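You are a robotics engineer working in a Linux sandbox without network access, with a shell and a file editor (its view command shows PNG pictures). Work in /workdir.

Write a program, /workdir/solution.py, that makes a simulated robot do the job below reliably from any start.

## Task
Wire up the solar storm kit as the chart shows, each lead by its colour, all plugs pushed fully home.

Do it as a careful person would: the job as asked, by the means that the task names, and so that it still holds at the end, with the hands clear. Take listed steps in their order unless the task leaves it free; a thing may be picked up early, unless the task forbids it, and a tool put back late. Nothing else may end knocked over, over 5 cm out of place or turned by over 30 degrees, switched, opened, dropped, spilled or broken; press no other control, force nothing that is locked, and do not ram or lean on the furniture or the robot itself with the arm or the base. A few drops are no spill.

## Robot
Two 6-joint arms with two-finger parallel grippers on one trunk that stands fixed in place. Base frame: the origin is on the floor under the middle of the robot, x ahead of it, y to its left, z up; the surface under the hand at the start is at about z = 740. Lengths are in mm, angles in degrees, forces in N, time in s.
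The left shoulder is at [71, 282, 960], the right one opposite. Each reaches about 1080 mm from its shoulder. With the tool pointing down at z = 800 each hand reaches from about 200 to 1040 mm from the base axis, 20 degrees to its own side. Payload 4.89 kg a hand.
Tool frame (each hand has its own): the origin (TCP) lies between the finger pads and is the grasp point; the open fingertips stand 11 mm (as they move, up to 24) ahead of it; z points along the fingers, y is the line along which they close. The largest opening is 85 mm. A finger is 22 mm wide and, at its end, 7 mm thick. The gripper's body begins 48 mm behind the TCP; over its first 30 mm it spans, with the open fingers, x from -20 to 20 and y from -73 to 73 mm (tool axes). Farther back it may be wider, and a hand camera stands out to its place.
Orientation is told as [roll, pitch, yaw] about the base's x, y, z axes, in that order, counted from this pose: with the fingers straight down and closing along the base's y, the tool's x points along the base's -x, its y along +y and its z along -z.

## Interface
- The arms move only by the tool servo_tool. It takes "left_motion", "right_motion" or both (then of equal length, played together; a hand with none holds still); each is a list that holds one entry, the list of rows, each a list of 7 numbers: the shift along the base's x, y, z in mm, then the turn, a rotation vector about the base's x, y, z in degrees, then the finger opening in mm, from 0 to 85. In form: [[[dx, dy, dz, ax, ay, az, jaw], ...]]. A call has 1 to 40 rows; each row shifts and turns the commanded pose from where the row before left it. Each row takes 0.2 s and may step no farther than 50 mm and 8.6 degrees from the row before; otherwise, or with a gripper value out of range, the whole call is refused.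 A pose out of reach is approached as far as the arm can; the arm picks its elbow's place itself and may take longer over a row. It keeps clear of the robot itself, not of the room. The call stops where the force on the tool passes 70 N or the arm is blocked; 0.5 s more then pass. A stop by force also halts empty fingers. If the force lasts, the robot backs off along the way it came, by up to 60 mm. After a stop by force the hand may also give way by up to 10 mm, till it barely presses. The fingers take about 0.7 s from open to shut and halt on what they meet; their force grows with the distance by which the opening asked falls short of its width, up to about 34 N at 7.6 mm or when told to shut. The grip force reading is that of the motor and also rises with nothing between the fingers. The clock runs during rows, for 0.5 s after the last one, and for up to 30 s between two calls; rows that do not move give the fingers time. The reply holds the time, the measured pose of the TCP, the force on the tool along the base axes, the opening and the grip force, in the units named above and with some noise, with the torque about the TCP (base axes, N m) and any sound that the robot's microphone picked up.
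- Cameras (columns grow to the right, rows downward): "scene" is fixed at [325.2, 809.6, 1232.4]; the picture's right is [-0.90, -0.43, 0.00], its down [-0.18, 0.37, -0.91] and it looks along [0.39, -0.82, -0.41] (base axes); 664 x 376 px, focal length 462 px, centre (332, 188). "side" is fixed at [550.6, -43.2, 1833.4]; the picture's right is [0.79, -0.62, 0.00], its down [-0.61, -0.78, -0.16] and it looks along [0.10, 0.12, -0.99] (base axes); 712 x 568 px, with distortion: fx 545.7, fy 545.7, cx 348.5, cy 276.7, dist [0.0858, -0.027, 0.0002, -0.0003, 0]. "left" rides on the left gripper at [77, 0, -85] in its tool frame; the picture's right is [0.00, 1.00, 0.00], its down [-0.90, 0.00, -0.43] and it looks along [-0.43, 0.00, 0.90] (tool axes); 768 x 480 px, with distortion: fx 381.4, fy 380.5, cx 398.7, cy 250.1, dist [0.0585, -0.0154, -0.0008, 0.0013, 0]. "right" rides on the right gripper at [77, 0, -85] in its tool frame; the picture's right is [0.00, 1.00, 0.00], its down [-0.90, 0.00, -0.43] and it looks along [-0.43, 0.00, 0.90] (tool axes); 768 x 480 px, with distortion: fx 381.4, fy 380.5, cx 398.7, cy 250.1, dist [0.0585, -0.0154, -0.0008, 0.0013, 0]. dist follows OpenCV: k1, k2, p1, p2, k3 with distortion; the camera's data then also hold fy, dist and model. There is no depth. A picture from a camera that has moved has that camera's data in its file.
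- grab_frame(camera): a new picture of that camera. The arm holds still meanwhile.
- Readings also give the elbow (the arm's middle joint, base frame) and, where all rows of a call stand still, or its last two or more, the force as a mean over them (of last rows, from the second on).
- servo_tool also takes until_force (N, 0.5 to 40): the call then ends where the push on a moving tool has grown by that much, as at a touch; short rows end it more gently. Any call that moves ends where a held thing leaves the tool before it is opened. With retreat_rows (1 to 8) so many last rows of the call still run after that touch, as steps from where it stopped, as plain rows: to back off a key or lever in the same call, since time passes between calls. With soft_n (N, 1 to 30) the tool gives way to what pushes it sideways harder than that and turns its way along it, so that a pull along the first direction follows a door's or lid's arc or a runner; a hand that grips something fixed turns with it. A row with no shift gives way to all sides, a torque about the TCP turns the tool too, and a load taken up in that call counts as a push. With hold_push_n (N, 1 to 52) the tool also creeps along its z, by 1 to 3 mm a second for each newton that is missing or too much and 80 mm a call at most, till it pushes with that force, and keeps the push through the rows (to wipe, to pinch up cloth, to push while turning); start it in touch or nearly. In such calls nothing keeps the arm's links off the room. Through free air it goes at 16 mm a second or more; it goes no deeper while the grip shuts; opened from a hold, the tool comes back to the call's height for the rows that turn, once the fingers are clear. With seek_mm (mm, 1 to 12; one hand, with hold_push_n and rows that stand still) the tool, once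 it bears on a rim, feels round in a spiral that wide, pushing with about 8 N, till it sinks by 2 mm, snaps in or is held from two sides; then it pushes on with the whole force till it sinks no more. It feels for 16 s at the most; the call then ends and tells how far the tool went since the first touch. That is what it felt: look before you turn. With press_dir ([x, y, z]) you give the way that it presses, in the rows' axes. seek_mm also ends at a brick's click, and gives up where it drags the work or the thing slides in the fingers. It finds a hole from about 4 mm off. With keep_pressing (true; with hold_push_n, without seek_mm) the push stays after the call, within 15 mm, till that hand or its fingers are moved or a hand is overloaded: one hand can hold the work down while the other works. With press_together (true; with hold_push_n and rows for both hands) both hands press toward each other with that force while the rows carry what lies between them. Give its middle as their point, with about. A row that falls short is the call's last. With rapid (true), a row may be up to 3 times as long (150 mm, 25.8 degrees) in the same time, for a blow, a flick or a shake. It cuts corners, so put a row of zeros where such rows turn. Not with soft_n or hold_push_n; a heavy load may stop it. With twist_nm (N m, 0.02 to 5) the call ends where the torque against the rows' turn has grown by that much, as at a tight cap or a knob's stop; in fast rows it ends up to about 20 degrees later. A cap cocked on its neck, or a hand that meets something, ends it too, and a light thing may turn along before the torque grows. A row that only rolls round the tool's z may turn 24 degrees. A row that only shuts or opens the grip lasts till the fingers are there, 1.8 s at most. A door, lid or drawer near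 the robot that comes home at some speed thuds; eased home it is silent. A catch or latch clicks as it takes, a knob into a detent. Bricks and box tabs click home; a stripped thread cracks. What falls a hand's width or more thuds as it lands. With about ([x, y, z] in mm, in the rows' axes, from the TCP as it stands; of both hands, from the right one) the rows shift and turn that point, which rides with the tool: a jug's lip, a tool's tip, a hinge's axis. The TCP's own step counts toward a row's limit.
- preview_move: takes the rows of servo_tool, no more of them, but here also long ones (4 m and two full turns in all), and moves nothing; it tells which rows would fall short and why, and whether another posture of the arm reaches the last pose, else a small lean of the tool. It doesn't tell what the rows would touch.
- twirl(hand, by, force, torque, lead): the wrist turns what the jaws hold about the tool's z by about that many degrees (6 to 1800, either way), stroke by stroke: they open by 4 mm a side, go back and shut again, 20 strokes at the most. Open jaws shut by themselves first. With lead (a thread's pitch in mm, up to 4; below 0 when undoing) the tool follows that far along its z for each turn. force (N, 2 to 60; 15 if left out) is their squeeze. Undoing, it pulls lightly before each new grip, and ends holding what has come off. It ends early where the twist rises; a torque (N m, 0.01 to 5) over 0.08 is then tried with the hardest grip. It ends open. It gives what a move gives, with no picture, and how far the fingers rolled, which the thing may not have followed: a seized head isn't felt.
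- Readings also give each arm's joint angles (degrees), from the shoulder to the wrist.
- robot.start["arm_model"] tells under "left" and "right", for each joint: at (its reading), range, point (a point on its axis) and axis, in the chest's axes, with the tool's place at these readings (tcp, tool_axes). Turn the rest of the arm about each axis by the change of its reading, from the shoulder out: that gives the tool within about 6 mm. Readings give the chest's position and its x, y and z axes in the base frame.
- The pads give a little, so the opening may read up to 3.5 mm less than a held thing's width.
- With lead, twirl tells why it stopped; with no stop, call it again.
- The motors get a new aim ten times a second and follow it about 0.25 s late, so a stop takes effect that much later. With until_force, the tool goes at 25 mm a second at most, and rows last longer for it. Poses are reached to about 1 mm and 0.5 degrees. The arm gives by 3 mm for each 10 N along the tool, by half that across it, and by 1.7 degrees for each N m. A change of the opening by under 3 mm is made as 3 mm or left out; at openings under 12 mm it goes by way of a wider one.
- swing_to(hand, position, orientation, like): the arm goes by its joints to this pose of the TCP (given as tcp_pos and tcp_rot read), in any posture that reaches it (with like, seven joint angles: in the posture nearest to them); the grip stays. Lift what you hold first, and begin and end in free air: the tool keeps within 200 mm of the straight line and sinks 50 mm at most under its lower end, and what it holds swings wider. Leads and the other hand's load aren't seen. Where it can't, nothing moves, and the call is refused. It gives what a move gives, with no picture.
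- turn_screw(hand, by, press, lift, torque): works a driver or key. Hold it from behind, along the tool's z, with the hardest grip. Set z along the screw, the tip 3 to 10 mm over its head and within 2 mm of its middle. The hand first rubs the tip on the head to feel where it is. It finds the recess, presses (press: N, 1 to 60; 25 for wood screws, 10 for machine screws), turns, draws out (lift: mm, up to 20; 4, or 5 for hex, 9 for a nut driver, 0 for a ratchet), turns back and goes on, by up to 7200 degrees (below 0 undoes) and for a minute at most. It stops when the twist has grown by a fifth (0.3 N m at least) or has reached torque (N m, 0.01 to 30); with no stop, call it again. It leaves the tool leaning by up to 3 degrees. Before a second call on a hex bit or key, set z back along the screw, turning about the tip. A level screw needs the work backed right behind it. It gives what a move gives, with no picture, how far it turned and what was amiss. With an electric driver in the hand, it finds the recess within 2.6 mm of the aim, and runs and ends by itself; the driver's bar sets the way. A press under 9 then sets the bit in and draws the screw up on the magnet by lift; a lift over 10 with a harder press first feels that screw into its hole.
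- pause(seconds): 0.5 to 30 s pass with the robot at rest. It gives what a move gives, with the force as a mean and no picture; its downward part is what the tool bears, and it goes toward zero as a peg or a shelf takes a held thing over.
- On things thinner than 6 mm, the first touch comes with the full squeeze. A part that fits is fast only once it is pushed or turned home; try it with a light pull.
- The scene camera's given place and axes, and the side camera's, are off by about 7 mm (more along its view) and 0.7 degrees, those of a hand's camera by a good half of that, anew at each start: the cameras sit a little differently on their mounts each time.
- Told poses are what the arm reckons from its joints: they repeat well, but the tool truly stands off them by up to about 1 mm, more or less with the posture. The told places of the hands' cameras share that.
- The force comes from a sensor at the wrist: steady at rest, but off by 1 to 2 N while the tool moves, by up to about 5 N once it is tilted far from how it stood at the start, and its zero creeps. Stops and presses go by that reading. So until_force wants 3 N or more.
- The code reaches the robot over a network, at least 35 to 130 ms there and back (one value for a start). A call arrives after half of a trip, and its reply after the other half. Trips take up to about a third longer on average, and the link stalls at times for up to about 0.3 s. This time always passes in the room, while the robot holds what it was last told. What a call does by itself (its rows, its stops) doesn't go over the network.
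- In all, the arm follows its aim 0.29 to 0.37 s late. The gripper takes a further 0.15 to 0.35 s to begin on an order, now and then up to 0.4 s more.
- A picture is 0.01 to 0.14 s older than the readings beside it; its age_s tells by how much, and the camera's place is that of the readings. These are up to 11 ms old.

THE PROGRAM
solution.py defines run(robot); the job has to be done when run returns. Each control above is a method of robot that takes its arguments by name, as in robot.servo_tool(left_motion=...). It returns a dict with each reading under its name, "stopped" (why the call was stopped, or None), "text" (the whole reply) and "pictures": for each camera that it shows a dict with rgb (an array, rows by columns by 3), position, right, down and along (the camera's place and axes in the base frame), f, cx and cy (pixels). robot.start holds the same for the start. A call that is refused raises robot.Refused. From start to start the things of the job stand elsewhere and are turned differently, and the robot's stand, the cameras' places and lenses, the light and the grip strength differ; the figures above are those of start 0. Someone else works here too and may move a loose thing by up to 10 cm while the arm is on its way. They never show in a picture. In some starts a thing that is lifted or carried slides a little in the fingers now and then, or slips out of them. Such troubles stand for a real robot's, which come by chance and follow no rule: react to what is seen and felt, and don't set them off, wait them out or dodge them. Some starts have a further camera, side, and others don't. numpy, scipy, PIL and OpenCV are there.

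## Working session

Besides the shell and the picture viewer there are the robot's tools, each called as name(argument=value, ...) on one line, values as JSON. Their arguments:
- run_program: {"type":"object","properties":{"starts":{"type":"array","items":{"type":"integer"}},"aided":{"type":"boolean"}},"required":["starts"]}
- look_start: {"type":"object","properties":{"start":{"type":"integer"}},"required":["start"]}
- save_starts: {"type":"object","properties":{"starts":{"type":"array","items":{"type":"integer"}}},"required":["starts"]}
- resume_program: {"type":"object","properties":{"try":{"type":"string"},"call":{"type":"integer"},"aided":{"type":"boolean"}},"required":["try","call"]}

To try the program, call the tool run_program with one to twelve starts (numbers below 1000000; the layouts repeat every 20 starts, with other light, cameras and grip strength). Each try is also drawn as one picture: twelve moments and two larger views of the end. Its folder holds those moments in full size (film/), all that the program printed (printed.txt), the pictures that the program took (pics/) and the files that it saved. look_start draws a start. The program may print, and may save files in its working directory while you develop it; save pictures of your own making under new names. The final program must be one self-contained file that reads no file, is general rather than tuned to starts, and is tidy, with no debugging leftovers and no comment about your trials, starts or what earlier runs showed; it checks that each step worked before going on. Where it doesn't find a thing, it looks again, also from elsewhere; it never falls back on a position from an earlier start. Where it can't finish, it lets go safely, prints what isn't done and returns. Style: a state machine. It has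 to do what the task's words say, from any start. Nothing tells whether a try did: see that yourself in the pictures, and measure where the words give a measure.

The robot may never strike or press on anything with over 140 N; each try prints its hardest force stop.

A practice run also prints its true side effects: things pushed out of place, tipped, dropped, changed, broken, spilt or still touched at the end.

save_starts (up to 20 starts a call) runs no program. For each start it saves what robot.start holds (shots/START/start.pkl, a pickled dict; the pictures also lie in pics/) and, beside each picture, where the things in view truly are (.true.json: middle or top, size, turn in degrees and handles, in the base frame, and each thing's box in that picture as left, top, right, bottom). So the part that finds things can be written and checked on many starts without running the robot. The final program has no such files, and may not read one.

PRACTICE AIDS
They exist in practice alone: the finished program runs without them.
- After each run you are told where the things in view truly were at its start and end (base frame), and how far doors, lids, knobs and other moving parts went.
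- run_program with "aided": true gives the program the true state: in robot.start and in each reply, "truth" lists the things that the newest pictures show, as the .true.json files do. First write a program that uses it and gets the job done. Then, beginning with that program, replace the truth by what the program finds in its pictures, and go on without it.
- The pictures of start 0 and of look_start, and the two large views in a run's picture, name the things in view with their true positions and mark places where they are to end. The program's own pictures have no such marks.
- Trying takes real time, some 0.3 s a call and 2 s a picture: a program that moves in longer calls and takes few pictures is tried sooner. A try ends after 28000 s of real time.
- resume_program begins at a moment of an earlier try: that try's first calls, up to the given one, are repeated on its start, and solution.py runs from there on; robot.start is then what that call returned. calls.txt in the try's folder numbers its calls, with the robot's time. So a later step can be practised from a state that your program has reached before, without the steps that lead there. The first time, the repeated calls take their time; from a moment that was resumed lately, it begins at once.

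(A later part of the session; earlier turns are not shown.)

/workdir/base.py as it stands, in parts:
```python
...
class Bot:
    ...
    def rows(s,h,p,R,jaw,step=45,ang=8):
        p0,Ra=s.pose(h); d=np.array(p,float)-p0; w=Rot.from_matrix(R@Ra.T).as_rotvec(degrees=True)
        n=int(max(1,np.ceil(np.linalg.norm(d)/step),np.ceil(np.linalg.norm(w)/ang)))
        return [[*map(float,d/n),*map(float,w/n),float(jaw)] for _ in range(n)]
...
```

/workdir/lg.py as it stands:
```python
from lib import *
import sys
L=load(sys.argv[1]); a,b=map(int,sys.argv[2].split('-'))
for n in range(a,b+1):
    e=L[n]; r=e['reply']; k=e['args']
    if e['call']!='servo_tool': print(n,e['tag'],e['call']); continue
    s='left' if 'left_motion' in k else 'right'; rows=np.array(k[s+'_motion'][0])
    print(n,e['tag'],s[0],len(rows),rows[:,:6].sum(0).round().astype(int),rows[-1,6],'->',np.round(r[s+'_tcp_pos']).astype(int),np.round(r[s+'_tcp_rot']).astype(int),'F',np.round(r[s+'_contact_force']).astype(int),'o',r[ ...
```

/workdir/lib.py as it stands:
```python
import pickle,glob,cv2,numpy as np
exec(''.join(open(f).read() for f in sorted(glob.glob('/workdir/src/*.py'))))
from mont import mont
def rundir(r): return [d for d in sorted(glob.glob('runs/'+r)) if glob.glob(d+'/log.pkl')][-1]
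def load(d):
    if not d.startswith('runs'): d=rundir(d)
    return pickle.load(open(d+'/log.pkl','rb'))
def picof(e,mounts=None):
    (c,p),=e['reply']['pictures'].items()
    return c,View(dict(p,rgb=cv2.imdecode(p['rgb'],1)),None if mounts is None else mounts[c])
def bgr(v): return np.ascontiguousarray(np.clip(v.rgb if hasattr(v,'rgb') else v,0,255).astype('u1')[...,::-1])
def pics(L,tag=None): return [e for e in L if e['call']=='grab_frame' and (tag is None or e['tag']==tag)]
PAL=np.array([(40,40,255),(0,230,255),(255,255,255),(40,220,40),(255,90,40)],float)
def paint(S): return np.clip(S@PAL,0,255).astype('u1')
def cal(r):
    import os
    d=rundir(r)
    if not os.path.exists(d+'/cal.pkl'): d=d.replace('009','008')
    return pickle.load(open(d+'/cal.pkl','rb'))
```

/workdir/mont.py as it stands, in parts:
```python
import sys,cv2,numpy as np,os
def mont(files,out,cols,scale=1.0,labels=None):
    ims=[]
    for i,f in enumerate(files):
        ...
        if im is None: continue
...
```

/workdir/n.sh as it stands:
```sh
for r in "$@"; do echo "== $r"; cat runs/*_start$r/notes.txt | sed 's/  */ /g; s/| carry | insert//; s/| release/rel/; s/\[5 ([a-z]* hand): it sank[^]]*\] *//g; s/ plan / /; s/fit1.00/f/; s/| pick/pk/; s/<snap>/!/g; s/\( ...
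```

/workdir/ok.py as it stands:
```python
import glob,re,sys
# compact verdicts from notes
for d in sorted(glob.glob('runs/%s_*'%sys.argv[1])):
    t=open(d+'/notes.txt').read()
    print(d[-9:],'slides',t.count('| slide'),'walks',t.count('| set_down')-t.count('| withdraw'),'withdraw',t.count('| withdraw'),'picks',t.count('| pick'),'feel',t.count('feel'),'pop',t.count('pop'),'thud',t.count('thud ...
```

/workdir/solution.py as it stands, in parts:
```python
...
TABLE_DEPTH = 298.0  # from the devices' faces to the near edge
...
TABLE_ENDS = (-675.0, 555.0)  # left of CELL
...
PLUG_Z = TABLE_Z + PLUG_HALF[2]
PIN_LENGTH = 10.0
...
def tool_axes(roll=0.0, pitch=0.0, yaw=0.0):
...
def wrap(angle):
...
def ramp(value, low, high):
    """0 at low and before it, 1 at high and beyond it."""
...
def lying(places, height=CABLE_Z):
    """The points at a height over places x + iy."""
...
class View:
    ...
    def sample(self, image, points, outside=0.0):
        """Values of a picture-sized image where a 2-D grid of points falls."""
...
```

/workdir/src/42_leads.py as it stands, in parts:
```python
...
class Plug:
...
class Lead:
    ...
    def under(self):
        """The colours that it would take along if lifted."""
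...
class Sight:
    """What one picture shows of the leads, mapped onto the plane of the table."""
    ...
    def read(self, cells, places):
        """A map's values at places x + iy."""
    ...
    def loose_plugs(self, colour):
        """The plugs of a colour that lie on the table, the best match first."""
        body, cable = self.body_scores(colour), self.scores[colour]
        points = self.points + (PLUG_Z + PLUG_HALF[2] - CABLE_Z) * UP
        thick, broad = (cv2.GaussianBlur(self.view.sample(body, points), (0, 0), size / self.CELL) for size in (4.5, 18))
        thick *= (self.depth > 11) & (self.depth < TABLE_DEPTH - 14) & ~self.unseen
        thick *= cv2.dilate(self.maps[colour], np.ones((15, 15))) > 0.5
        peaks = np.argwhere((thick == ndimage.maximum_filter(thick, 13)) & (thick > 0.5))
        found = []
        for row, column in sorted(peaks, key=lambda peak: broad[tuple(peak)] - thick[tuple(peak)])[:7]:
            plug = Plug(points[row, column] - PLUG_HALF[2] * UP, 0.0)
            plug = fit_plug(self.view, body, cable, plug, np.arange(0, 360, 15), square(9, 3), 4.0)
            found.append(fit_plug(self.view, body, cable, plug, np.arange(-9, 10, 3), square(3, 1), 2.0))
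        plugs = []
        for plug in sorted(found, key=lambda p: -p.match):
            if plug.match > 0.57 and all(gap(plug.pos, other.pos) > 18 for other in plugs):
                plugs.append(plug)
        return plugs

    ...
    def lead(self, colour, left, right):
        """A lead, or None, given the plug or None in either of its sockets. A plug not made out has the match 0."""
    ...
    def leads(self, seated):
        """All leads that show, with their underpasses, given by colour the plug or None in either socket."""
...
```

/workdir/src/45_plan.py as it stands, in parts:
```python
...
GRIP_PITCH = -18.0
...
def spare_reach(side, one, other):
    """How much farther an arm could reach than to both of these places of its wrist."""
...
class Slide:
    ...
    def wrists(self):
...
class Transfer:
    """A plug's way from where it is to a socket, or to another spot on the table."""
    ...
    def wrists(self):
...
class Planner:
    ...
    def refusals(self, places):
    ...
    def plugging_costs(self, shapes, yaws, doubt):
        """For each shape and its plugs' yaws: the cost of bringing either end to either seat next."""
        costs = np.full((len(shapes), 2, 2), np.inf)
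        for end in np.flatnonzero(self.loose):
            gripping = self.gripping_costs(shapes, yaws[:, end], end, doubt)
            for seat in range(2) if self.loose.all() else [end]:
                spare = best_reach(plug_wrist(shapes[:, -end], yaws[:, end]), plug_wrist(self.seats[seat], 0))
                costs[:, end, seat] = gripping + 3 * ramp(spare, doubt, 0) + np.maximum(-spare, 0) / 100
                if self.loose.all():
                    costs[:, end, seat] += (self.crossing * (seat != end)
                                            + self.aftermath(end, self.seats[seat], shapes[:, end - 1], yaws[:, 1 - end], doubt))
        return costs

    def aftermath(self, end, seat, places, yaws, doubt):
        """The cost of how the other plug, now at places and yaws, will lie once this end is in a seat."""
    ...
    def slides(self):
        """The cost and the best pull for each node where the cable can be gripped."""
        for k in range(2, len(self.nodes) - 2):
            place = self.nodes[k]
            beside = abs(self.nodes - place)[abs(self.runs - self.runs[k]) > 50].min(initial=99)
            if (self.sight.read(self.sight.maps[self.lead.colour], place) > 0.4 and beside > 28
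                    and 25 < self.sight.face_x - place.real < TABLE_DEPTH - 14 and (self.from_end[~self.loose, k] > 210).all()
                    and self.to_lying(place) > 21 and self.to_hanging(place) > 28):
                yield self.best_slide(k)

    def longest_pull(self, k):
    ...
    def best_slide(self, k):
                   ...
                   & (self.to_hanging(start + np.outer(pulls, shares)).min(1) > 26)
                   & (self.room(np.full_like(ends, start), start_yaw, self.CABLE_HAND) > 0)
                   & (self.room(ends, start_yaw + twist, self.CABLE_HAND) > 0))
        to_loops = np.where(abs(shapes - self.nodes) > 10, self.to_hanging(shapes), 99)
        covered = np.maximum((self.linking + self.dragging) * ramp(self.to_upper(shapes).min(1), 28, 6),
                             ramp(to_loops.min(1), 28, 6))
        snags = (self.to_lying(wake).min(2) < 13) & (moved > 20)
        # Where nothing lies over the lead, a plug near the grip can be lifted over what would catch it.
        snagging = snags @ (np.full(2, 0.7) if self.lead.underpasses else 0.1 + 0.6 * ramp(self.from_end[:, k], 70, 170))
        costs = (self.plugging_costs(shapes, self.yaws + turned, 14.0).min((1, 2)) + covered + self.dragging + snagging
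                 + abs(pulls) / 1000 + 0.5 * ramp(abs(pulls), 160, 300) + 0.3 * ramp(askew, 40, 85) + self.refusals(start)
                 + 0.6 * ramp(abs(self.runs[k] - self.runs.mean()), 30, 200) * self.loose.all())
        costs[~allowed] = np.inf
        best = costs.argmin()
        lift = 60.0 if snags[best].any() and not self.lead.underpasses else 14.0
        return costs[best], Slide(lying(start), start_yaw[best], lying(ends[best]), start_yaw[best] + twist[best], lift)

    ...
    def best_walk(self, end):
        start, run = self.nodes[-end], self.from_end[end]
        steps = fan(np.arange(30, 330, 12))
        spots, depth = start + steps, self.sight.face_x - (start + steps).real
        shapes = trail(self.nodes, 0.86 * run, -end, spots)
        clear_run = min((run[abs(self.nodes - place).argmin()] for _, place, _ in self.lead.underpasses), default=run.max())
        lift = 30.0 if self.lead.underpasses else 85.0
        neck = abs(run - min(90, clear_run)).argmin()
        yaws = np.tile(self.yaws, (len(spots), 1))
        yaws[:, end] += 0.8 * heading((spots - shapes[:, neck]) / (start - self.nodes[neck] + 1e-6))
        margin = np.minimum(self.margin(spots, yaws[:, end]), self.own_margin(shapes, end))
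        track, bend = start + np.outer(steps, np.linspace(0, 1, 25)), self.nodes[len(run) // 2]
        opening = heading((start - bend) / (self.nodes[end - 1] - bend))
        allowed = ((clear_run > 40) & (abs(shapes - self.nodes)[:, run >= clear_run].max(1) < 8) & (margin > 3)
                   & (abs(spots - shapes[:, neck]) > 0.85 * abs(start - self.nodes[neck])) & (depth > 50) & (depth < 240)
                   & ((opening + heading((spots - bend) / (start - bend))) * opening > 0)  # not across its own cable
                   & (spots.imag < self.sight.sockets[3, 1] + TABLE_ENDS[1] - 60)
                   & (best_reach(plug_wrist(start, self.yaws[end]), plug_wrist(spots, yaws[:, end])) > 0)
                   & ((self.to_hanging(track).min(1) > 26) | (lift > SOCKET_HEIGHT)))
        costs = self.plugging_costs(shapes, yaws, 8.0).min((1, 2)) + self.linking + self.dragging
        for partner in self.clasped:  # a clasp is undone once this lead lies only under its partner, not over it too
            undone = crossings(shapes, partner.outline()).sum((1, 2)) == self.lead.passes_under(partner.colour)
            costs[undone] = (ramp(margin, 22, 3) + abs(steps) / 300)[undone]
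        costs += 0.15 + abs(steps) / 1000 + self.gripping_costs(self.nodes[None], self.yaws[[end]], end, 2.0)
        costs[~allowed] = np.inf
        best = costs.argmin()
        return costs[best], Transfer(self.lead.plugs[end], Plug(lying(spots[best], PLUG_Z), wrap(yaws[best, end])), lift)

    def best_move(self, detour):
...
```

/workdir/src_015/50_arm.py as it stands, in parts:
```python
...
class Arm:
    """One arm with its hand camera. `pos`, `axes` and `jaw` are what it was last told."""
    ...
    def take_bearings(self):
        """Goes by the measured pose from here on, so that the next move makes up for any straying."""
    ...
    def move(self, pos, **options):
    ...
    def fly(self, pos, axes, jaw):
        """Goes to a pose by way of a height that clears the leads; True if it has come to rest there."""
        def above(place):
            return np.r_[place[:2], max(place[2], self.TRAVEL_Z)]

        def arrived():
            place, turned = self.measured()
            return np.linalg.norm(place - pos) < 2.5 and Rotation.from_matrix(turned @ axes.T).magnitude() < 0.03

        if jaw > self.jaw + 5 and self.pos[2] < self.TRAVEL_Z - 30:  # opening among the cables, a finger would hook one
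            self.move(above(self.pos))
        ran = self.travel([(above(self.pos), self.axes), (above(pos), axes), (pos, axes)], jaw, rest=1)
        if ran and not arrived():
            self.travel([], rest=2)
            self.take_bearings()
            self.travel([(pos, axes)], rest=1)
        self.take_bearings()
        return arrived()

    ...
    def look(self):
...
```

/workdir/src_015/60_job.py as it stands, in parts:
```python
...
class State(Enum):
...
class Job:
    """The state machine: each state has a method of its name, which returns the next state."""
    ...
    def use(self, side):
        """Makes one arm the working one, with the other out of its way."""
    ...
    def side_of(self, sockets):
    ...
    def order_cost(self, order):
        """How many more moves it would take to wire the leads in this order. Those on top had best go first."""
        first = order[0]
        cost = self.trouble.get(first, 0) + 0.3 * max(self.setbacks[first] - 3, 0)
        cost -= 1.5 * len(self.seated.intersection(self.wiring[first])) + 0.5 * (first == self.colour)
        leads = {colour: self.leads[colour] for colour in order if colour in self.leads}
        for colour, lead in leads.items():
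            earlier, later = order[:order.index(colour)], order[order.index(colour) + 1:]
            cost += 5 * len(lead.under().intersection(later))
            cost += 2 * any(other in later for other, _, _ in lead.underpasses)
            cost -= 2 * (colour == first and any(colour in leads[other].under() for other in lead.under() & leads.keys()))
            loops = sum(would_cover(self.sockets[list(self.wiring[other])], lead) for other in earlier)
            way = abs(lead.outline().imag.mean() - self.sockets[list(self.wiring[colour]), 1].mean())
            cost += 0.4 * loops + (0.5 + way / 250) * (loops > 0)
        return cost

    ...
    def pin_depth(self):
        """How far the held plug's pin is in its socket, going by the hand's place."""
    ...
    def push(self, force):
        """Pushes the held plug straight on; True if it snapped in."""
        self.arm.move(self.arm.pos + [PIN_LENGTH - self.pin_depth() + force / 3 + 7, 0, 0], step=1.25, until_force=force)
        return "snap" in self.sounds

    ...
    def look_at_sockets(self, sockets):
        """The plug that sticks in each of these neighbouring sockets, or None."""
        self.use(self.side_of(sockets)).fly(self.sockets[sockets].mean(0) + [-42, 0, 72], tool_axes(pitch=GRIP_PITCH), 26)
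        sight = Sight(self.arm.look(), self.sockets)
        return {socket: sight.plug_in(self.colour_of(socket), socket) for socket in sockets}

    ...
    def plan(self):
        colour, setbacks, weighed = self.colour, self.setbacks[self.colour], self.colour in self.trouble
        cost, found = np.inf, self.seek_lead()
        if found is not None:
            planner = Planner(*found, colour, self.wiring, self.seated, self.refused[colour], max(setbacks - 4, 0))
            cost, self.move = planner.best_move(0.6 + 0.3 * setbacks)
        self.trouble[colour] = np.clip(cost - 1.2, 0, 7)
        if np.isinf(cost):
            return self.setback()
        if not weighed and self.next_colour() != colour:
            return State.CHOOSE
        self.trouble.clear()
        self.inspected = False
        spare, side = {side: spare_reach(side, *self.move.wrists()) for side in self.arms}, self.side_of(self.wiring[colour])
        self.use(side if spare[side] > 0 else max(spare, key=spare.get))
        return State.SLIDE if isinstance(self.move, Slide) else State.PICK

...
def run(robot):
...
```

```bash
cd /workdir && python - <<'EOF'
def sub(p,a,b,n=1):
    s=open(p).read(); assert s.count(a)==n,(p,a,s.count(a)); open(p,'w').write(s.replace(a,b))
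p='src/42_leads.py'
sub(p,"""        thick, broad = (cv2.GaussianBlur(self.view.sample(body, points), (0, 0), size / self.CELL) for size in (4.5, 18))
""","""        tops = self.view.sample(body, points)
        thick, broad = (cv2.GaussianBlur(tops, (0, 0), size / self.CELL) for size in (4.5, 18))
""")
p='src/45_plan.py'
sub(p,"""                    costs[:, end, seat] += (self.crossing * (seat != end)
                                            + self.aftermath(end, self.seats[seat], shapes[:, end - 1], yaws[:, 1 - end], doubt))
""","""                    after = self.aftermath(end, self.seats[seat], shapes[:, end - 1], yaws[:, 1 - end], doubt)
                    costs[:, end, seat] += after + self.crossing * (seat != end)
""")
sub(p,"""            if (self.sight.read(self.sight.maps[self.lead.colour], place) > 0.4 and beside > 28
                    and 25 < self.sight.face_x - place.real < TABLE_DEPTH - 14 and (self.from_end[~self.loose, k] > 210).all()
                    and self.to_lying(place) > 21 and self.to_hanging(place) > 28):
                yield self.best_slide(k)
""","""            shows = self.sight.read(self.sight.maps[self.lead.colour], place) > 0.4
            on_table = 25 < self.sight.face_x - place.real < TABLE_DEPTH - 14
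            clear = beside > 28 and self.to_lying(place) > 21 and self.to_hanging(place) > 28
            if shows and on_table and clear and (self.from_end[~self.loose, k] > 210).all():
                yield self.best_slide(k)
""")
sub(p,"""        snagging = snags @ (np.full(2, 0.7) if self.lead.underpasses else 0.1 + 0.6 * ramp(self.from_end[:, k], 70, 170))
        costs = (self.plugging_costs(shapes, self.yaws + turned, 14.0).min((1, 2)) + covered + self.dragging + snagging
                 + abs(pulls) / 1000 + 0.5 * ramp(abs(pulls), 160, 300) + 0.3 * ramp(askew, 40, 85) + self.refusals(start)
""","""        stays_low = np.ones(2) if self.lead.underpasses else ramp(self.from_end[:, k], 70, 170)
        costs = (self.plugging_costs(shapes, self.yaws + turned, 14.0).min((1, 2))
                 + covered + self.dragging + snags @ (0.1 + 0.6 * stays_low) + self.refusals(start)
                 + abs(pulls) / 1000 + 0.5 * ramp(abs(pulls), 160, 300) + 0.3 * ramp(askew, 40, 85)
""")
sub(p,"""        clear_run = min((run[abs(self.nodes - place).argmin()] for _, place, _ in self.lead.underpasses), default=run.max())
""","""        clear_run = min([run.max()] + [run[abs(self.nodes - place).argmin()] for _, place, _ in self.lead.underpasses])
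""")
sub(p,"""                   & (abs(spots - shapes[:, neck]) > 0.85 * abs(start - self.nodes[neck])) & (depth > 50) & (depth < 240)
""","""                   & (abs(spots - shapes[:, neck]) > 0.85 * abs(start - self.nodes[neck]))
""")
sub(p,"""                   & (spots.imag < self.sight.sockets[3, 1] + TABLE_ENDS[1] - 60)
""","""                   & (depth > 50) & (depth < 240) & (spots.imag < self.sight.sockets[3, 1] + TABLE_ENDS[1] - 60)
""")
sub(p,"""        return costs[best], Transfer(self.lead.plugs[end], Plug(lying(spots[best], PLUG_Z), wrap(yaws[best, end])), lift)
""","""        goal = Plug(lying(spots[best], PLUG_Z), wrap(yaws[best, end]))
        return costs[best], Transfer(self.lead.plugs[end], goal, lift)
""")
p='src/60_job.py'
sub(p,"""            cost -= 2 * (colour == first and any(colour in leads[other].under() for other in lead.under() & leads.keys()))
""","""            clasped = any(colour in leads[other].under() for other in lead.under() & leads.keys())
            cost -= 2 * (clasped and colour == first)
""")
sub(p,"""        self.arm.move(self.arm.pos + [PIN_LENGTH - self.pin_depth() + force / 3 + 7, 0, 0], step=1.25, until_force=force)
""","""        way = PIN_LENGTH - self.pin_depth() + force / 3 + 7  # the arm gives a mm for every 3 N
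        self.arm.move(self.arm.pos + [way, 0, 0], step=1.25, until_force=force)
""")
sub(p,"""        self.use(self.side_of(sockets)).fly(self.sockets[sockets].mean(0) + [-42, 0, 72], tool_axes(pitch=GRIP_PITCH), 26)
        sight = Sight(self.arm.look(), self.sockets)
""","""        arm = self.use(self.side_of(sockets))
        arm.fly(self.sockets[sockets].mean(0) + [-42, 0, 72], tool_axes(pitch=GRIP_PITCH), 26)
        sight = Sight(arm.look(), self.sockets)
""")
sub(p,"""        spare, side = {side: spare_reach(side, *self.move.wrists()) for side in self.arms}, self.side_of(self.wiring[colour])
        self.use(side if spare[side] > 0 else max(spare, key=spare.get))
""","""        spare = {side: spare_reach(side, *self.move.wrists()) for side in self.arms}
        nearer = self.side_of(self.wiring[colour])
        self.use(nearer if spare[nearer] > 0 else max(spare, key=spare.get))
""")
sub(p,"""        if self.arm.pos[2] < self.TRAVEL_Z""","",0)
sub('src/50_arm.py',"""        if jaw > self.jaw + 5 and self.pos[2] < self.TRAVEL_Z - 30:  # opening among the cables, a finger would hook one
""","""        if jaw > self.jaw + 5 and self.pos[2] < self.TRAVEL_Z - 30:  # the fingers don't spread among the cables
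""")
EOF
awk 'length>120{print FILENAME":"FNR": "$0}' src/*.py
cat > dbg2.py <<'EOF'

# ---- fault injection (development only): drops in mid-carry and unknown offsets in the grip
import random as _random
_RNG = _random.Random(); _FAULTS = Counter()
_servo, _pick = Arm.servo, Job.pick
def _faulty_servo(s, rows, **k):
    if _TAG[0].split()[0] in ("carry", "slide") and s.jaw == 0 and len(rows) > 6 and _FAULTS["drop"] < 3 and _RNG.random() < 0.25:
        _FAULTS["drop"] += 1; i = _RNG.randint(2, len(rows) - 1); _NOTE.append("**DROP%d/%d**" % (i, len(rows)))
        _servo(s, rows[:i], **k); _servo(s, [[0.0] * 6 + [30.0]] * 3); _servo(s, [[0.0] * 6 + [0.0]]); s.take_bearings()
        return False
    return _servo(s, rows, **k)
def _faulty_pick(s):
    r = _pick(s)
    if r is State.CARRY and _RNG.random() < 0.25:
        d = np.array([_RNG.uniform(-5, 5), 0, _RNG.uniform(-6, 6)]); s.held = s.held + d; _NOTE.append("**OFF%.0f,%.0f**" % (d[0], d[2]))
    return r
Arm.servo, Job.pick = _faulty_servo, _faulty_pick
EOF
sh build.sh; cat dbg2.py >> solution.py; python fuzz.py; python mock.py 2 300 | tail -4
```

```text
950 plans
28 39s W plan {78,-14@10 57,-115@10 u:} 0.26 57,-115>#6 | pick fit1.00/1 g13.0 | carry **OFF4,-4** **DROP5/10** | withdraw  | set_down  
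44 58s W plan {78,-14@10 57,-115@10 u:} 1.26 57,-115>#6 | pick fit1.00/1 g13.0 | carry  | 
real 172 cpu 173
```

run_program(starts=[200,203,205,209,210,214,216,218])

```text
start 200: the program ran to its end; ended at 395 s after 248 calls; force stops 0; side effects: none; picture: runs/016_start200/film.png
truly, at the start (base frame, mm): red lead middle [515.0, 213.0, 741.0]; red plug middle [581.0, 324.0, 747.0], turned -53.0 degrees; red plug middle [635.0, 231.0, 747.0], turned -55.0 degrees; yellow lead middle [585.0, 140.0, 744.0]; yellow plug middle [709.0, 163.0, 746.0], turned -105.0 degrees; yellow plug middle [682.0, 62.0, 746.0], turned -105.0 degrees; white lead middle [593.0, 80.0, 744.0]; white plug middle [715.0, 102.0, 746.0], turned -104.0 degrees; white plug middle [690.0, 1.0, 746.0], turned -104.0 degrees; green lead middle [588.0, -117.0, 743.0]; green plug middle [708.0, -84.0, 746.0], turned -99.0 degrees; green plug middle [692.0, -186.0, 746.0], turned -99.0 degrees; blue lead middle [638.0, -275.0, 743.0]; blue plug middle [761.0, -260.0, 746.0], turned -107.0 degrees; blue plug middle [730.0, -359.0, 746.0], turned -107.0 degrees
truly, at the end (base frame, mm): red lead middle [689.0, 197.0, 763.0]; red plug middle [796.0, 285.0, 786.0], turned -90.0 degrees; red plug middle [796.0, 110.0, 785.0], turned -90.0 degrees; yellow lead middle [704.0, 289.0, 762.0]; yellow plug middle [796.0, 420.0, 785.0], turned -90.0 degrees; yellow plug middle [796.0, 158.0, 785.0], turned -90.0 degrees; white lead middle [699.0, -160.0, 777.0]; white plug middle [795.0, -240.0, 786.0], turned -90.0 degrees; white plug middle [796.0, -85.0, 785.0], turned -89.0 degrees; green lead middle [685.0, 12.0, 763.0]; green plug middle [796.0, 62.0, 785.0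], turned -90.0 degrees; green plug middle [796.0, -39.0, 786.0], turned -90.0 degrees; blue lead middle [698.0, -248.0, 762.0]; blue plug middle [796.0, -131.0, 785.0], turned -90.0 degrees; blue plug middle [796.0, -365.0, 785.0], turned -90.0 degrees

start 203: the program ran to its end; ended at 425 s after 260 calls; force stops 0; side effects: none; picture: runs/016_start203/film.png
truly, at the start (base frame, mm): red lead middle [523.0, 402.0, 743.0]; red plug middle [647.0, 422.0, 746.0], turned -106.0 degrees; red plug middle [619.0, 322.0, 746.0], turned -106.0 degrees; yellow lead middle [448.0, 89.0, 743.0]; yellow plug middle [574.0, 84.0, 746.0], turned -116.0 degrees; yellow plug middle [525.0, -7.0, 747.0], turned -117.0 degrees; white lead middle [536.0, -15.0, 743.0]; white plug middle [654.0, 27.0, 746.0], turned -95.0 degrees; white plug middle [644.0, -77.0, 746.0], turned -95.0 degrees; green lead middle [464.0, -213.0, 744.0]; green plug middle [524.0, -107.0, 746.0], turned -53.0 degrees; green plug middle [588.0, -186.0, 747.0], turned -57.0 degrees; blue lead middle [490.0, -289.0, 744.0]; blue plug middle [613.0, -265.0, 746.0], turned -103.0 degrees; blue plug middle [589.0, -366.0, 746.0], turned -104.0 degrees
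truly, at the end (base frame, mm): red lead middle [611.0, 152.0, 765.0]; red plug middle [696.0, 61.0, 785.0], turned -91.0 degrees; red plug middle [696.0, 235.0, 785.0], turned -89.0 degrees; yellow lead middle [602.0, 239.0, 768.0]; yellow plug middle [696.0, 370.0, 786.0], turned -90.0 degrees; yellow plug middle [696.0, 108.0, 786.0], turned -90.0 degrees; white lead middle [600.0, -208.0, 777.0]; white plug middle [696.0, -290.0, 785.0], turned -90.0 degrees; white plug middle [696.0, -135.0, 785.0], turned -90.0 degrees; green lead middle [600.0, -30.0, 765.0]; green plug middle [696.0, -89.0, 785.0], turned -90.0 degrees; green plug middle [696.0, 12.0, 785.0], turned -90.0 degrees; blue lead middle [597.0, -299.0, 762.0]; blue plug middle [696.0, -182.0, 785.0], turned -87.0 degrees; blue plug middle [696.0, -415.0, 785.0], turned -90.0 degrees

start 205: the program ran to its end; ended at 419 s after 253 calls; force stops 0; side effects: none; picture: runs/016_start205/film.png
truly, at the start (base frame, mm): red lead middle [551.0, 360.0, 743.0]; red plug middle [672.0, 392.0, 746.0], turned -100.0 degrees; red plug middle [654.0, 290.0, 746.0], turned -100.0 degrees; yellow lead middle [543.0, 215.0, 743.0]; yellow plug middle [665.0, 242.0, 746.0], turned -102.0 degrees; yellow plug middle [643.0, 140.0, 746.0], turned -102.0 degrees; white lead middle [525.0, 13.0, 743.0]; white plug middle [640.0, 67.0, 746.0], turned -89.0 degrees; white plug middle [637.0, -37.0, 746.0], turned -86.0 degrees; green lead middle [446.0, -87.0, 738.0]; green plug middle [543.0, -12.0, 747.0], turned -79.0 degrees; green plug middle [571.0, -124.0, 746.0], turned -84.0 degrees; blue lead middle [499.0, -261.0, 742.0]; blue plug middle [584.0, -169.0, 746.0], turned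 -67.0 degrees; blue plug middle [624.0, -265.0, 746.0], turned -67.0 degrees
truly, at the end (base frame, mm): red lead middle [660.0, 150.0, 765.0]; red plug middle [746.0, 60.0, 785.0], turned -91.0 degrees; red plug middle [746.0, 235.0, 785.0], turned -89.0 degrees; yellow lead middle [653.0, 239.0, 765.0]; yellow plug middle [746.0, 370.0, 785.0], turned -90.0 degrees; yellow plug middle [746.0, 108.0, 785.0], turned -90.0 degrees; white lead middle [657.0, -227.0, 770.0]; white plug middle [746.0, -290.0, 785.0], turned -90.0 degrees; white plug middle [746.0, -135.0, 785.0], turned -89.0 degrees; green lead middle [635.0, -41.0, 763.0]; green plug middle [746.0, 12.0, 786.0], turned -90.0 degrees; green plug middle [746.0, -89.0, 785.0], turned -90.0 degrees; blue lead middle [648.0, -298.0, 764.0]; blue plug middle [746.0, -181.0, 785.0], turned -90.0 degrees; blue plug middle [746.0, -415.0, 786.0], turned -90.0 degrees

start 209: the program ran to its end; ended at 433 s after 254 calls; force stops 0; side effects: none; picture: runs/016_start209/film.png
truly, at the start (base frame, mm): red lead middle [520.0, 273.0, 743.0]; red plug middle [592.0, 376.0, 746.0], turned -60.0 degrees; red plug middle [645.0, 286.0, 746.0], turned -60.0 degrees; yellow lead middle [495.0, 96.0, 744.0]; yellow plug middle [623.0, 106.0, 746.0], turned -110.0 degrees; yellow plug middle [577.0, -1.0, 747.0], turned -115.0 degrees; white lead middle [534.0, -22.0, 743.0]; white plug middle [636.0, 53.0, 746.0], turned -82.0 degrees; white plug middle [656.0, -57.0, 746.0], turned -81.0 degrees; green lead middle [530.0, -150.0, 743.0]; green plug middle [642.0, -94.0, 746.0], turned -88.0 degrees; green plug middle [646.0, -198.0, 746.0], turned -88.0 degrees; blue lead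 middle [504.0, -376.0, 743.0]; blue plug middle [608.0, -306.0, 746.0], turned -81.0 degrees; blue plug middle [624.0, -409.0, 746.0], turned -81.0 degrees
truly, at the end (base frame, mm): red lead middle [589.0, 148.0, 763.0]; red plug middle [696.0, 235.0, 785.0], turned -90.0 degrees; red plug middle [696.0, 60.0, 785.0], turned -90.0 degrees; yellow lead middle [604.0, 239.0, 762.0]; yellow plug middle [696.0, 370.0, 785.0], turned -90.0 degrees; yellow plug middle [696.0, 108.0, 785.0], turned -91.0 degrees; white lead middle [603.0, -218.0, 774.0]; white plug middle [696.0, -290.0, 785.0], turned -90.0 degrees; white plug middle [696.0, -135.0, 786.0], turned -90.0 degrees; green lead middle [585.0, -38.0, 763.0]; green plug middle [696.0, 12.0, 785.0], turned -90.0 degrees; green plug middle [696.0, -89.0, 785.0], turned -90.0 degrees; blue lead middle [598.0, -296.0, 762.0]; blue plug middle [696.0, -180.0, 785.0], turned -92.0 degrees; blue plug middle [696.0, -415.0, 785.0], turned -91.0 degrees

start 210: the program ran to its end; ended at 446 s after 279 calls; force stops 0; side effects: none; picture: runs/016_start210/film.png
truly, at the start (base frame, mm): red lead middle [463.0, 321.0, 743.0]; red plug middle [557.0, 403.0, 746.0], turned -74.0 degrees; red plug middle [587.0, 303.0, 746.0], turned -74.0 degrees; yellow lead middle [525.0, 101.0, 743.0]; yellow plug middle [649.0, 111.0, 746.0], turned -110.0 degrees; yellow plug middle [613.0, 13.0, 746.0], turned -110.0 degrees; white lead middle [465.0, 37.0, 744.0]; white plug middle [584.0, 78.0, 746.0], turned -96.0 degrees; white plug middle [573.0, -26.0, 746.0], turned -96.0 degrees; green lead middle [518.0, -143.0, 743.0]; green plug middle [642.0, -127.0, 746.0], turned -107.0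 degrees; green plug middle [611.0, -226.0, 746.0], turned -107.0 degrees; blue lead middle [422.0, -251.0, 741.0]; blue plug middle [524.0, -178.0, 747.0], turned -78.0 degrees; blue plug middle [544.0, -280.0, 746.0], turned -80.0 degrees
truly, at the end (base frame, mm): red lead middle [590.0, 148.0, 762.0]; red plug middle [696.0, 235.0, 785.0], turned -90.0 degrees; red plug middle [696.0, 60.0, 785.0], turned -90.0 degrees; yellow lead middle [605.0, 246.0, 768.0]; yellow plug middle [696.0, 370.0, 785.0], turned -90.0 degrees; yellow plug middle [696.0, 108.0, 785.0], turned -90.0 degrees; white lead middle [600.0, -208.0, 777.0]; white plug middle [696.0, -290.0, 785.0], turned -90.0 degrees; white plug middle [696.0, -135.0, 785.0], turned -90.0 degrees; green lead middle [585.0, -38.0, 763.0]; green plug middle [696.0, 12.0, 785.0], turned -90.0 degrees; green plug middle [696.0, -89.0, 785.0], turned -90.0 degrees; blue lead middle [598.0, -298.0, 761.0]; blue plug middle [696.0, -181.0, 785.0], turned -90.0 degrees; blue plug middle [696.0, -415.0, 785.0], turned -90.0 degrees

start 214: the program ran to its end; ended at 426 s after 252 calls; force stops 0; side effects: none; picture: runs/016_start214/film.png
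truly, at the start (base frame, mm): red lead middle [618.0, 381.0, 743.0]; red plug middle [736.0, 423.0, 746.0], turned -95.0 degrees; red plug middle [726.0, 319.0, 746.0], turned -95.0 degrees; yellow lead middle [545.0, 156.0, 742.0]; yellow plug middle [670.0, 160.0, 746.0], turned -113.0 degrees; yellow plug middle [629.0, 64.0, 746.0], turned -113.0 degrees; white lead middle [577.0, 55.0, 744.0]; white plug middle [695.0, 96.0, 746.0], turned -95.0 degrees; white plug middle [685.0, -7.0, 746.0], turned -95.0 degrees; green lead middle [578.0, -121.0, 743.0]; green plug middle [700.0, -92.0, 746.0], turned -102.0 degrees; green plug middle [679.0, -194.0, 746.0], turned -102.0 degrees; blue lead middle [632.0, -274.0, 743.0]; blue plug middle [753.0, -242.0, 746.0], turned -100.0 degrees; blue plug middle [735.0, -345.0, 746.0], turned -100.0 degrees
truly, at the end (base frame, mm): red lead middle [707.0, 198.0, 768.0]; red plug middle [796.0, 111.0, 785.0], turned -91.0 degrees; red plug middle [796.0, 285.0, 785.0], turned -89.0 degrees; yellow lead middle [704.0, 289.0, 762.0]; yellow plug middle [796.0, 420.0, 785.0], turned -90.0 degrees; yellow plug middle [796.0, 158.0, 785.0], turned -90.0 degrees; white lead middle [690.0, -169.0, 762.0]; white plug middle [796.0, -85.0, 785.0], turned -90.0 degrees; white plug middle [796.0, -240.0, 785.0], turned -90.0 degrees; green lead middle [686.0, 22.0, 762.0]; green plug middle [796.0, 62.0, 785.0], turned -90.0 degrees; green plug middle [796.0, -39.0, 785.0], turned -90.0 degrees; blue lead middle [698.0, -246.0, 761.0]; blue plug middle [796.0, -131.0, 784.0], turned -90.0 degrees; blue plug middle [796.0, -364.0, 785.0], turned -91.0 degrees

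start 216: the program ran to its end; ended at 660 s after 438 calls; force stops 1, the hardest at 92 N; side effects: solar white lead a on the floor; solar white lead b on the floor; picture: runs/016_start216/film.png
truly, at the start (base frame, mm): red lead middle [647.0, 490.0, 743.0]; red plug middle [762.0, 539.0, 746.0], turned -92.0 degrees; red plug middle [759.0, 435.0, 746.0], turned -92.0 degrees; yellow lead middle [587.0, 111.0, 743.0]; yellow plug middle [684.0, 191.0, 746.0], turned -75.0 degrees; yellow plug middle [710.0, 90.0, 746.0], turned -75.0 degrees; white lead middle [609.0, 68.0, 748.0]; white plug middle [714.0, 133.0, 746.0], turned -84.0 degrees; white plug middle [724.0, 29.0, 747.0], turned -84.0 degrees; green lead middle [579.0, -84.0, 743.0]; green plug middle [658.0, 13.0, 746.0], turned -64.0 degrees; green plug middle [704.0, -80.0, 746.0], turned -64.0 degrees; blue lead middle [651.0, -258.0, 743.0]; blue plug middle [759.0, -197.0, 746.0], turned -85.0 degrees; blue plug middle [768.0, -301.0, 746.0], turned -85.0 degrees
truly, at the end (base frame, mm): red lead middle [711.0, 251.0, 765.0]; red plug middle [796.0, 160.0, 785.0], turned -90.0 degrees; red plug middle [796.0, 335.0, 785.0], turned -90.0 degrees; yellow lead middle [703.0, 338.0, 765.0]; yellow plug middle [796.0, 470.0, 785.0], turned -90.0 degrees; yellow plug middle [796.0, 208.0, 785.0], turned -90.0 degrees; white lead middle [612.0, 18.0, 8.0]; white plug middle [565.0, 14.0, 9.0], turned -78.0 degrees; white plug middle [788.0, 32.0, 7.0], turned 67.0 degrees; green lead middle [685.0, 64.0, 762.0]; green plug middle [796.0, 112.0, 785.0], turned -90.0 degrees; green plug middle [796.0, 11.0, 785.0], turned -91.0 degrees; blue lead middle [698.0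, -198.0, 761.0]; blue plug middle [796.0, -81.0, 785.0], turned -90.0 degrees; blue plug middle [796.0, -315.0, 785.0], turned -90.0 degrees
Not done: the white lead is not plugged in at both ends.

start 218: the program ran to its end; ended at 453 s after 274 calls; force stops 0; side effects: none; picture: runs/016_start218/film.png
truly, at the start (base frame, mm): red lead middle [538.0, 257.0, 743.0]; red plug middle [606.0, 362.0, 746.0], turned -58.0 degrees; red plug middle [663.0, 274.0, 746.0], turned -57.0 degrees; yellow lead middle [500.0, 198.0, 744.0]; yellow plug middle [625.0, 188.0, 747.0], turned -118.0 degrees; yellow plug middle [574.0, 98.0, 746.0], turned -118.0 degrees; white lead middle [517.0, -42.0, 743.0]; white plug middle [611.0, 41.0, 746.0], turned -73.0 degrees; white plug middle [641.0, -59.0, 746.0], turned -73.0 degrees; green lead middle [498.0, -192.0, 743.0]; green plug middle [602.0, -123.0, 746.0], turned -81.0 degrees; green plug middle [618.0, -226.0, 746.0], turned -81.0 degrees; blue lead middle [484.0, -347.0, 743.0]; blue plug middle [603.0, -310.0, 746.0], turned -97.0 degrees; blue plug middle [590.0, -413.0, 746.0], turned -97.0 degrees
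truly, at the end (base frame, mm): red lead middle [590.0, 148.0, 762.0]; red plug middle [696.0, 235.0, 785.0], turned -90.0 degrees; red plug middle [696.0, 60.0, 785.0], turned -90.0 degrees; yellow lead middle [604.0, 239.0, 761.0]; yellow plug middle [696.0, 370.0, 785.0], turned -89.0 degrees; yellow plug middle [696.0, 108.0, 785.0], turned -91.0 degrees; white lead middle [588.0, -212.0, 761.0]; white plug middle [696.0, -135.0, 785.0], turned -90.0 degrees; white plug middle [696.0, -290.0, 785.0], turned -90.0 degrees; green lead middle [585.0, -38.0, 762.0]; green plug middle [696.0, 12.0, 785.0], turned -90.0 degrees; green plug middle [696.0, -89.0, 785.0], turned -90.0 degrees; blue lead middle [597.0, -298.0, 765.0]; blue plug middle [696.0, -181.0, 785.0], turned -90.0 degrees; blue plug middle [696.0, -415.0, 785.0], turned -90.0 degrees
```

```bash
cd /workdir && python ok.py 016; W=230 sh n.sh 216 | head -24; grep -h -o "\*\*OFF[^|]*| insert [^|]*| [a-z]* [^ ]*" runs/016_*/notes.txt | sed 's/\[[^]]*\]//g; s/| insert//; s/  */ /g' | cut -c1-150
```

```text
_start200 slides 1 walks 1 withdraw 0 picks 14 feel 1 pop 0 thud 1 none 0 ['394'] 
_start203 slides 1 walks 2 withdraw 0 picks 15 feel 1 pop 0 thud 1 none 0 ['424'] 
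_start205 slides 4 walks 0 withdraw 0 picks 12 feel 0 pop 0 thud 1 none 0 ['418'] 
_start209 slides 3 walks 1 withdraw 0 picks 13 feel 3 pop 0 thud 1 none 0 ['433'] 
_start210 slides 5 walks 0 withdraw 0 picks 13 feel 1 pop 0 thud 2 none 0 ['445'] 
_start214 slides 3 walks 1 withdraw 0 picks 13 feel 1 pop 0 thud 1 none 0 ['425'] 
_start216 slides 10 walks 1 withdraw 0 picks 20 feel 1 pop 1 thud 4 none 1 ['660'] Not done: the white lead is not plugged in at both ends.
_start218 slides 5 walks 0 withdraw 0 picks 13 feel 1 pop 0 thud 2 none 0 ['453'] 
== 216
23 40s - survey y<w w g b r 
28 43s R {49,376@-1 52,273@-1 u:} 0.38 52,273>#1 pk f/1 g12.9 | carry **OFF3,-5** | insert push-5.0 ! feel4.6(-1.2,6.5) rel 1:-1.3 
43 69s R {in 50,370@22 u:} 0.00 50,370>#3 pk f/3 g13.3  ! push7.3 rel 3:-1.2 
57 95s B {56,-358@4 47,-460@5 u:} 0.04 47,-460>#9 pk f/1 g12.9 | carry **DROP8/9** 
70 114s B {56,-359@6 31,-473@0 u:} 0.04 31,-473>#9 pk f/2 g12.9 | carry **OFF-0,-1** | insert ! push7.6 rel 9:-2.5 
85 135s B {56,-359@7 in u:} 0.00 56,-359>#7 pk f/2 g13.3 | carry **OFF-1,4** **DROP5/12** <thud> 
97 152s B {43,-317@21 in u:} 0.00 43,-317>#7 pk f/2 g12.9  ! push6.6 rel 7:-0.8 
111 173s W {100,-29@5 89,-131@6 u:} 0.26 89,-131>#6 pk f/1 g12.9  ! push6.3 rel 6:-2.9 
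125 194s W {in 98,-32@25 u:} 0.00 98,-32>#8 pk f/2 g12.9 | carry **DROP13/18** 
137 213s W {in 128,-295@-93 u:} 4.38 slide^ 119,-191>156,-126 
139 219s Y {126,29@15 100,-70@15 u:} 0.93 126,29>148,153@63 pk f/2 g12.9 | set_down 
151 240s W {in 127,-295@-93 u:} 4.38 slide^ 118,-192>156,-127 
155 246s Y {147,155@49 96,-70@-6 u:} 0.06 96,-70>#2 pk f/2 g13.3  ! push7.1 rel 2:-1.4 
170 269s Y {144,162@37 in u:} 0.00 144,162>#0 pk f/2 g12.9  ! push7.9 rel 0:-0.8 
184 294s W {in 128,-295@-93 u:} 4.38 slide^ 119,-192>157,-127 | slide g2.0 
195 312s W {in 140,-230@-106 u:} 0.21 140,-230>#8 pk fit0.77/0 g17.2 
204 326s W {in 145,-232@-102 u:} 1.20 145,-232>#8 pk fit0.87/2 g17.9 
213 341s W {in 147,-232@-102 u:} 2.04 slide 171,-95>206,-53 | slide g2.0 low1.8 
224 369s W <pop> [5 (right hand): the force on the tool passed its limit ] {in 172,-50@164 u:} 2.94 slide 128,-68>141,-142 | slide 
237 388s W inspect 9:-2.2 7:-0.2 6:none 3:-0.6 2:-1.2 1:-1.0 0:-1.0 
246 393s W {238,-214@97 20,-298@137 u:} 1.21 238,-214>#6 pk fit0.28/23 
251 408s W {47,-858@-90? 237,-480@128 u:} 5.15 237,-480>#8 
258 411s G {156,-149@28 102,-276@7 u:b} 1.63 slide 195,-169>232,41 | slide low2.6 g13.3 
**OFF-4,-4** push2.7 push2.8 <snap> feel12.2(0.9,5.4) | release 9:-1.5
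**OFF1,0** <snap> push7.9 | release 7:0.8
**OFF5,-0** <snap> push4.6 | release 0:-0.7
**OFF4,4** <snap> push4.5 | release 1:-0.4
**OFF2,-2** <snap> push7.4 | release 4:1.0
**OFF2,2** <snap> push6.0 | release 5:0.8
**OFF-1,-4** push0.1 <snap> feel9.5(-0.1,5.7) | release 7:-0.2
**OFF1,1** <snap> push6.7 | release 7:-1.0
**OFF3,3** <snap> push6.2 | release 9:-1.0
**OFF1,-1** <snap> push8.2 | release 2:-0.0
**OFF2,-3** push-2.7 feel1.7(1.9,4.6) <snap> feel5.0(5.7,3.8) | release 7:1.2
**OFF2,-5** push-1.9 <snap> feel7.6(0.8,7.3) | release 6:-0.2
**OFF5,-1** <snap> push4.1 | release 1:-1.0
**OFF-3,-3** push1.4 <snap> feel10.7(-0.8,5.1) | release 3:-0.7
**OFF-4,0** <snap> push11.9 | release 2:-1.0
**OFF-2,-2** push-0.3 <snap> feel9.2(0.7,4.9) | release 1:-1.6
**OFF-0,1** <snap> push6.1 | release 3:-1.2
**OFF-3,1** <snap> push9.3 | release 0:-0.9
**OFF1,-1** <snap> push5.8 | release 4:-0.9
**OFF3,-5** push-5.0 <snap> feel4.6(-1.2,6.5) | release 1:-1.3
**OFF-0,-1** <snap> push7.6 | release 9:-2.5
**OFF-4,0** <snap> push10.3 | release 5:-0.9
**OFF-4,-2** push1.6 <snap> feel11.1(0.9,4.5) | release 5:-0.5
**OFF-5,-0** <snap> push12.0 | release 9:-0.9
```

```bash
cd /workdir && W=230 sh n.sh 216 | sed -n 25,50p; python lg.py runs/016_start216 216-223 | cut -c1-200; python - <<'EOF'
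from lib import *
L=load('016_start216'); ns=[]
for a in (184,195,197,213,215,224,246,248,251):
    n=next(k for k in range(a,len(L)) if L[k]['call']=='grab_frame'); ns.append(n)
mont([bgr(picof(L[n])[1]) for n in ns],'v/a.png',3,0.6,['%d %s'%(n,L[n]['tag']) for n in ns])
EOF
```

```text
266 426s G {163,-127@35 101,-275@9 u:wb} 2.86 slide 281,-209>368,-106 
271 439s W {260,-530@90 212,-978@-90? u:} 3.68 260,-530>#8 
279 442s G {163,-129@35 102,-276@7 u:wb} 2.90 slide 265,-198>382,-131 | slide low8.3 
286 456s W {241,-607@97 215,-1060@-89? u:} inf slide 226,-650>191,-650 
293 459s G {163,-129@36 102,-276@7 u:b} 1.42 slide 278,-295>393,-295 | slide low12.6 
300 469s G {164,-128@37 118,-277@14 u:w} 4.03 slide 215,-167>181,24 
303 471s W {249,-380@85 9,-398@121 u:} 1.20 249,-380>#6 pk fit0.59/17 low6.3 
310 485s G {164,-129@36 121,-272@24 u:} 1.08 164,-129>#4 pk fit0.48/4 
315 491s G {164,-129@35 118,-277@10 u:} 2.18 164,-129>#4 pk f/4 low11.6 
323 501s G {160,-139@27 118,-277@10 u:w} 4.63 slide 257,-303>352,-303 
326 504s W {277,-411@88 10,-456@126 u:} 1.23 277,-411>#6 pk fit0.44/12 
330 513s G {160,-139@27 117,-277@10 u:w} 5.07 slide 258,-304>392,-226 
333 516s W {223,-545@139 12,-366@111 u:} 10.01 slide 181,-579>276,-579 
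335 519s G {160,-139@27 118,-277@10 u:} 2.90 slide 254,-185>277,-52 | slide low3.3 g14.4 
343 531s G {164,-143@30 120,-279@13 u:b} 2.67 slide 276,-311>371,-311 | slide low12.6 
351 540s G {164,-144@31 125,-281@15 u:b} 3.13 slide 241,-315>354,-335 | slide low12.2 
359 550s G <thud, thud, thud> {165,-145@33 124,-281@14 u:b} 3.50 slide 221,-309>329,-349 | slide g2.7 
370 564s G {244,-214@16 228,-332@8 u:} 0.21 244,-214>#4 pk f/2 g13.3  ! push6.2 rel 4:-1.1 
385 586s G {in 215,-312@-88 u:} 0.15 215,-312>#5 pk f/4 g12.9 | carry **OFF-4,0** | insert ! push10.3 rel 5:-0.9 
429 657s W inspect 9:-1.7 7:0.1 5:-1.0 4:0.1 3:-0.8 2:-1.5 1:-0.9 0:-0.9 
438 660s W finish 
216 slide white r 7 [  27    6 -241    1   -4   29] 26.0 -> [637  66 810] [ 0  0 29] F [-1  0  0] o 26.1 
217 slide white grab_frame
218 slide white r 1 [ -1   1 -20   0   0   0] 26.0 -> [637  66 790] [ 0  0 29] F [-1  0  0] o 26.1 
219 slide white r 5 [  0   0 -25   0   0   0] 26.0 -> [637  67 765] [ 0  0 29] F [0 0 0] o 26.1 
220 slide white r 1 [0 0 0 0 0 0] 0.0 -> [637  67 765] [ 0  0 29] F [0 0 0] o 2.0 
221 slide white r 4 [-35  41  14   0   0   4] 0.0 -> [604 106 779] [ 0  0 34] F [ 6 -5  1] o 2.3 
222 slide white r 3 [  0   0 -13   0   0   0] 0.0 -> [605 106 768] [ 0  0 34] F [ 7 -5  1] o 2.3 
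223 slide white r 1 [0 0 0 0 0 0] 26.0 -> [607 105 769] [-1  0 34] F [-1  0  0] o 26.5 
```

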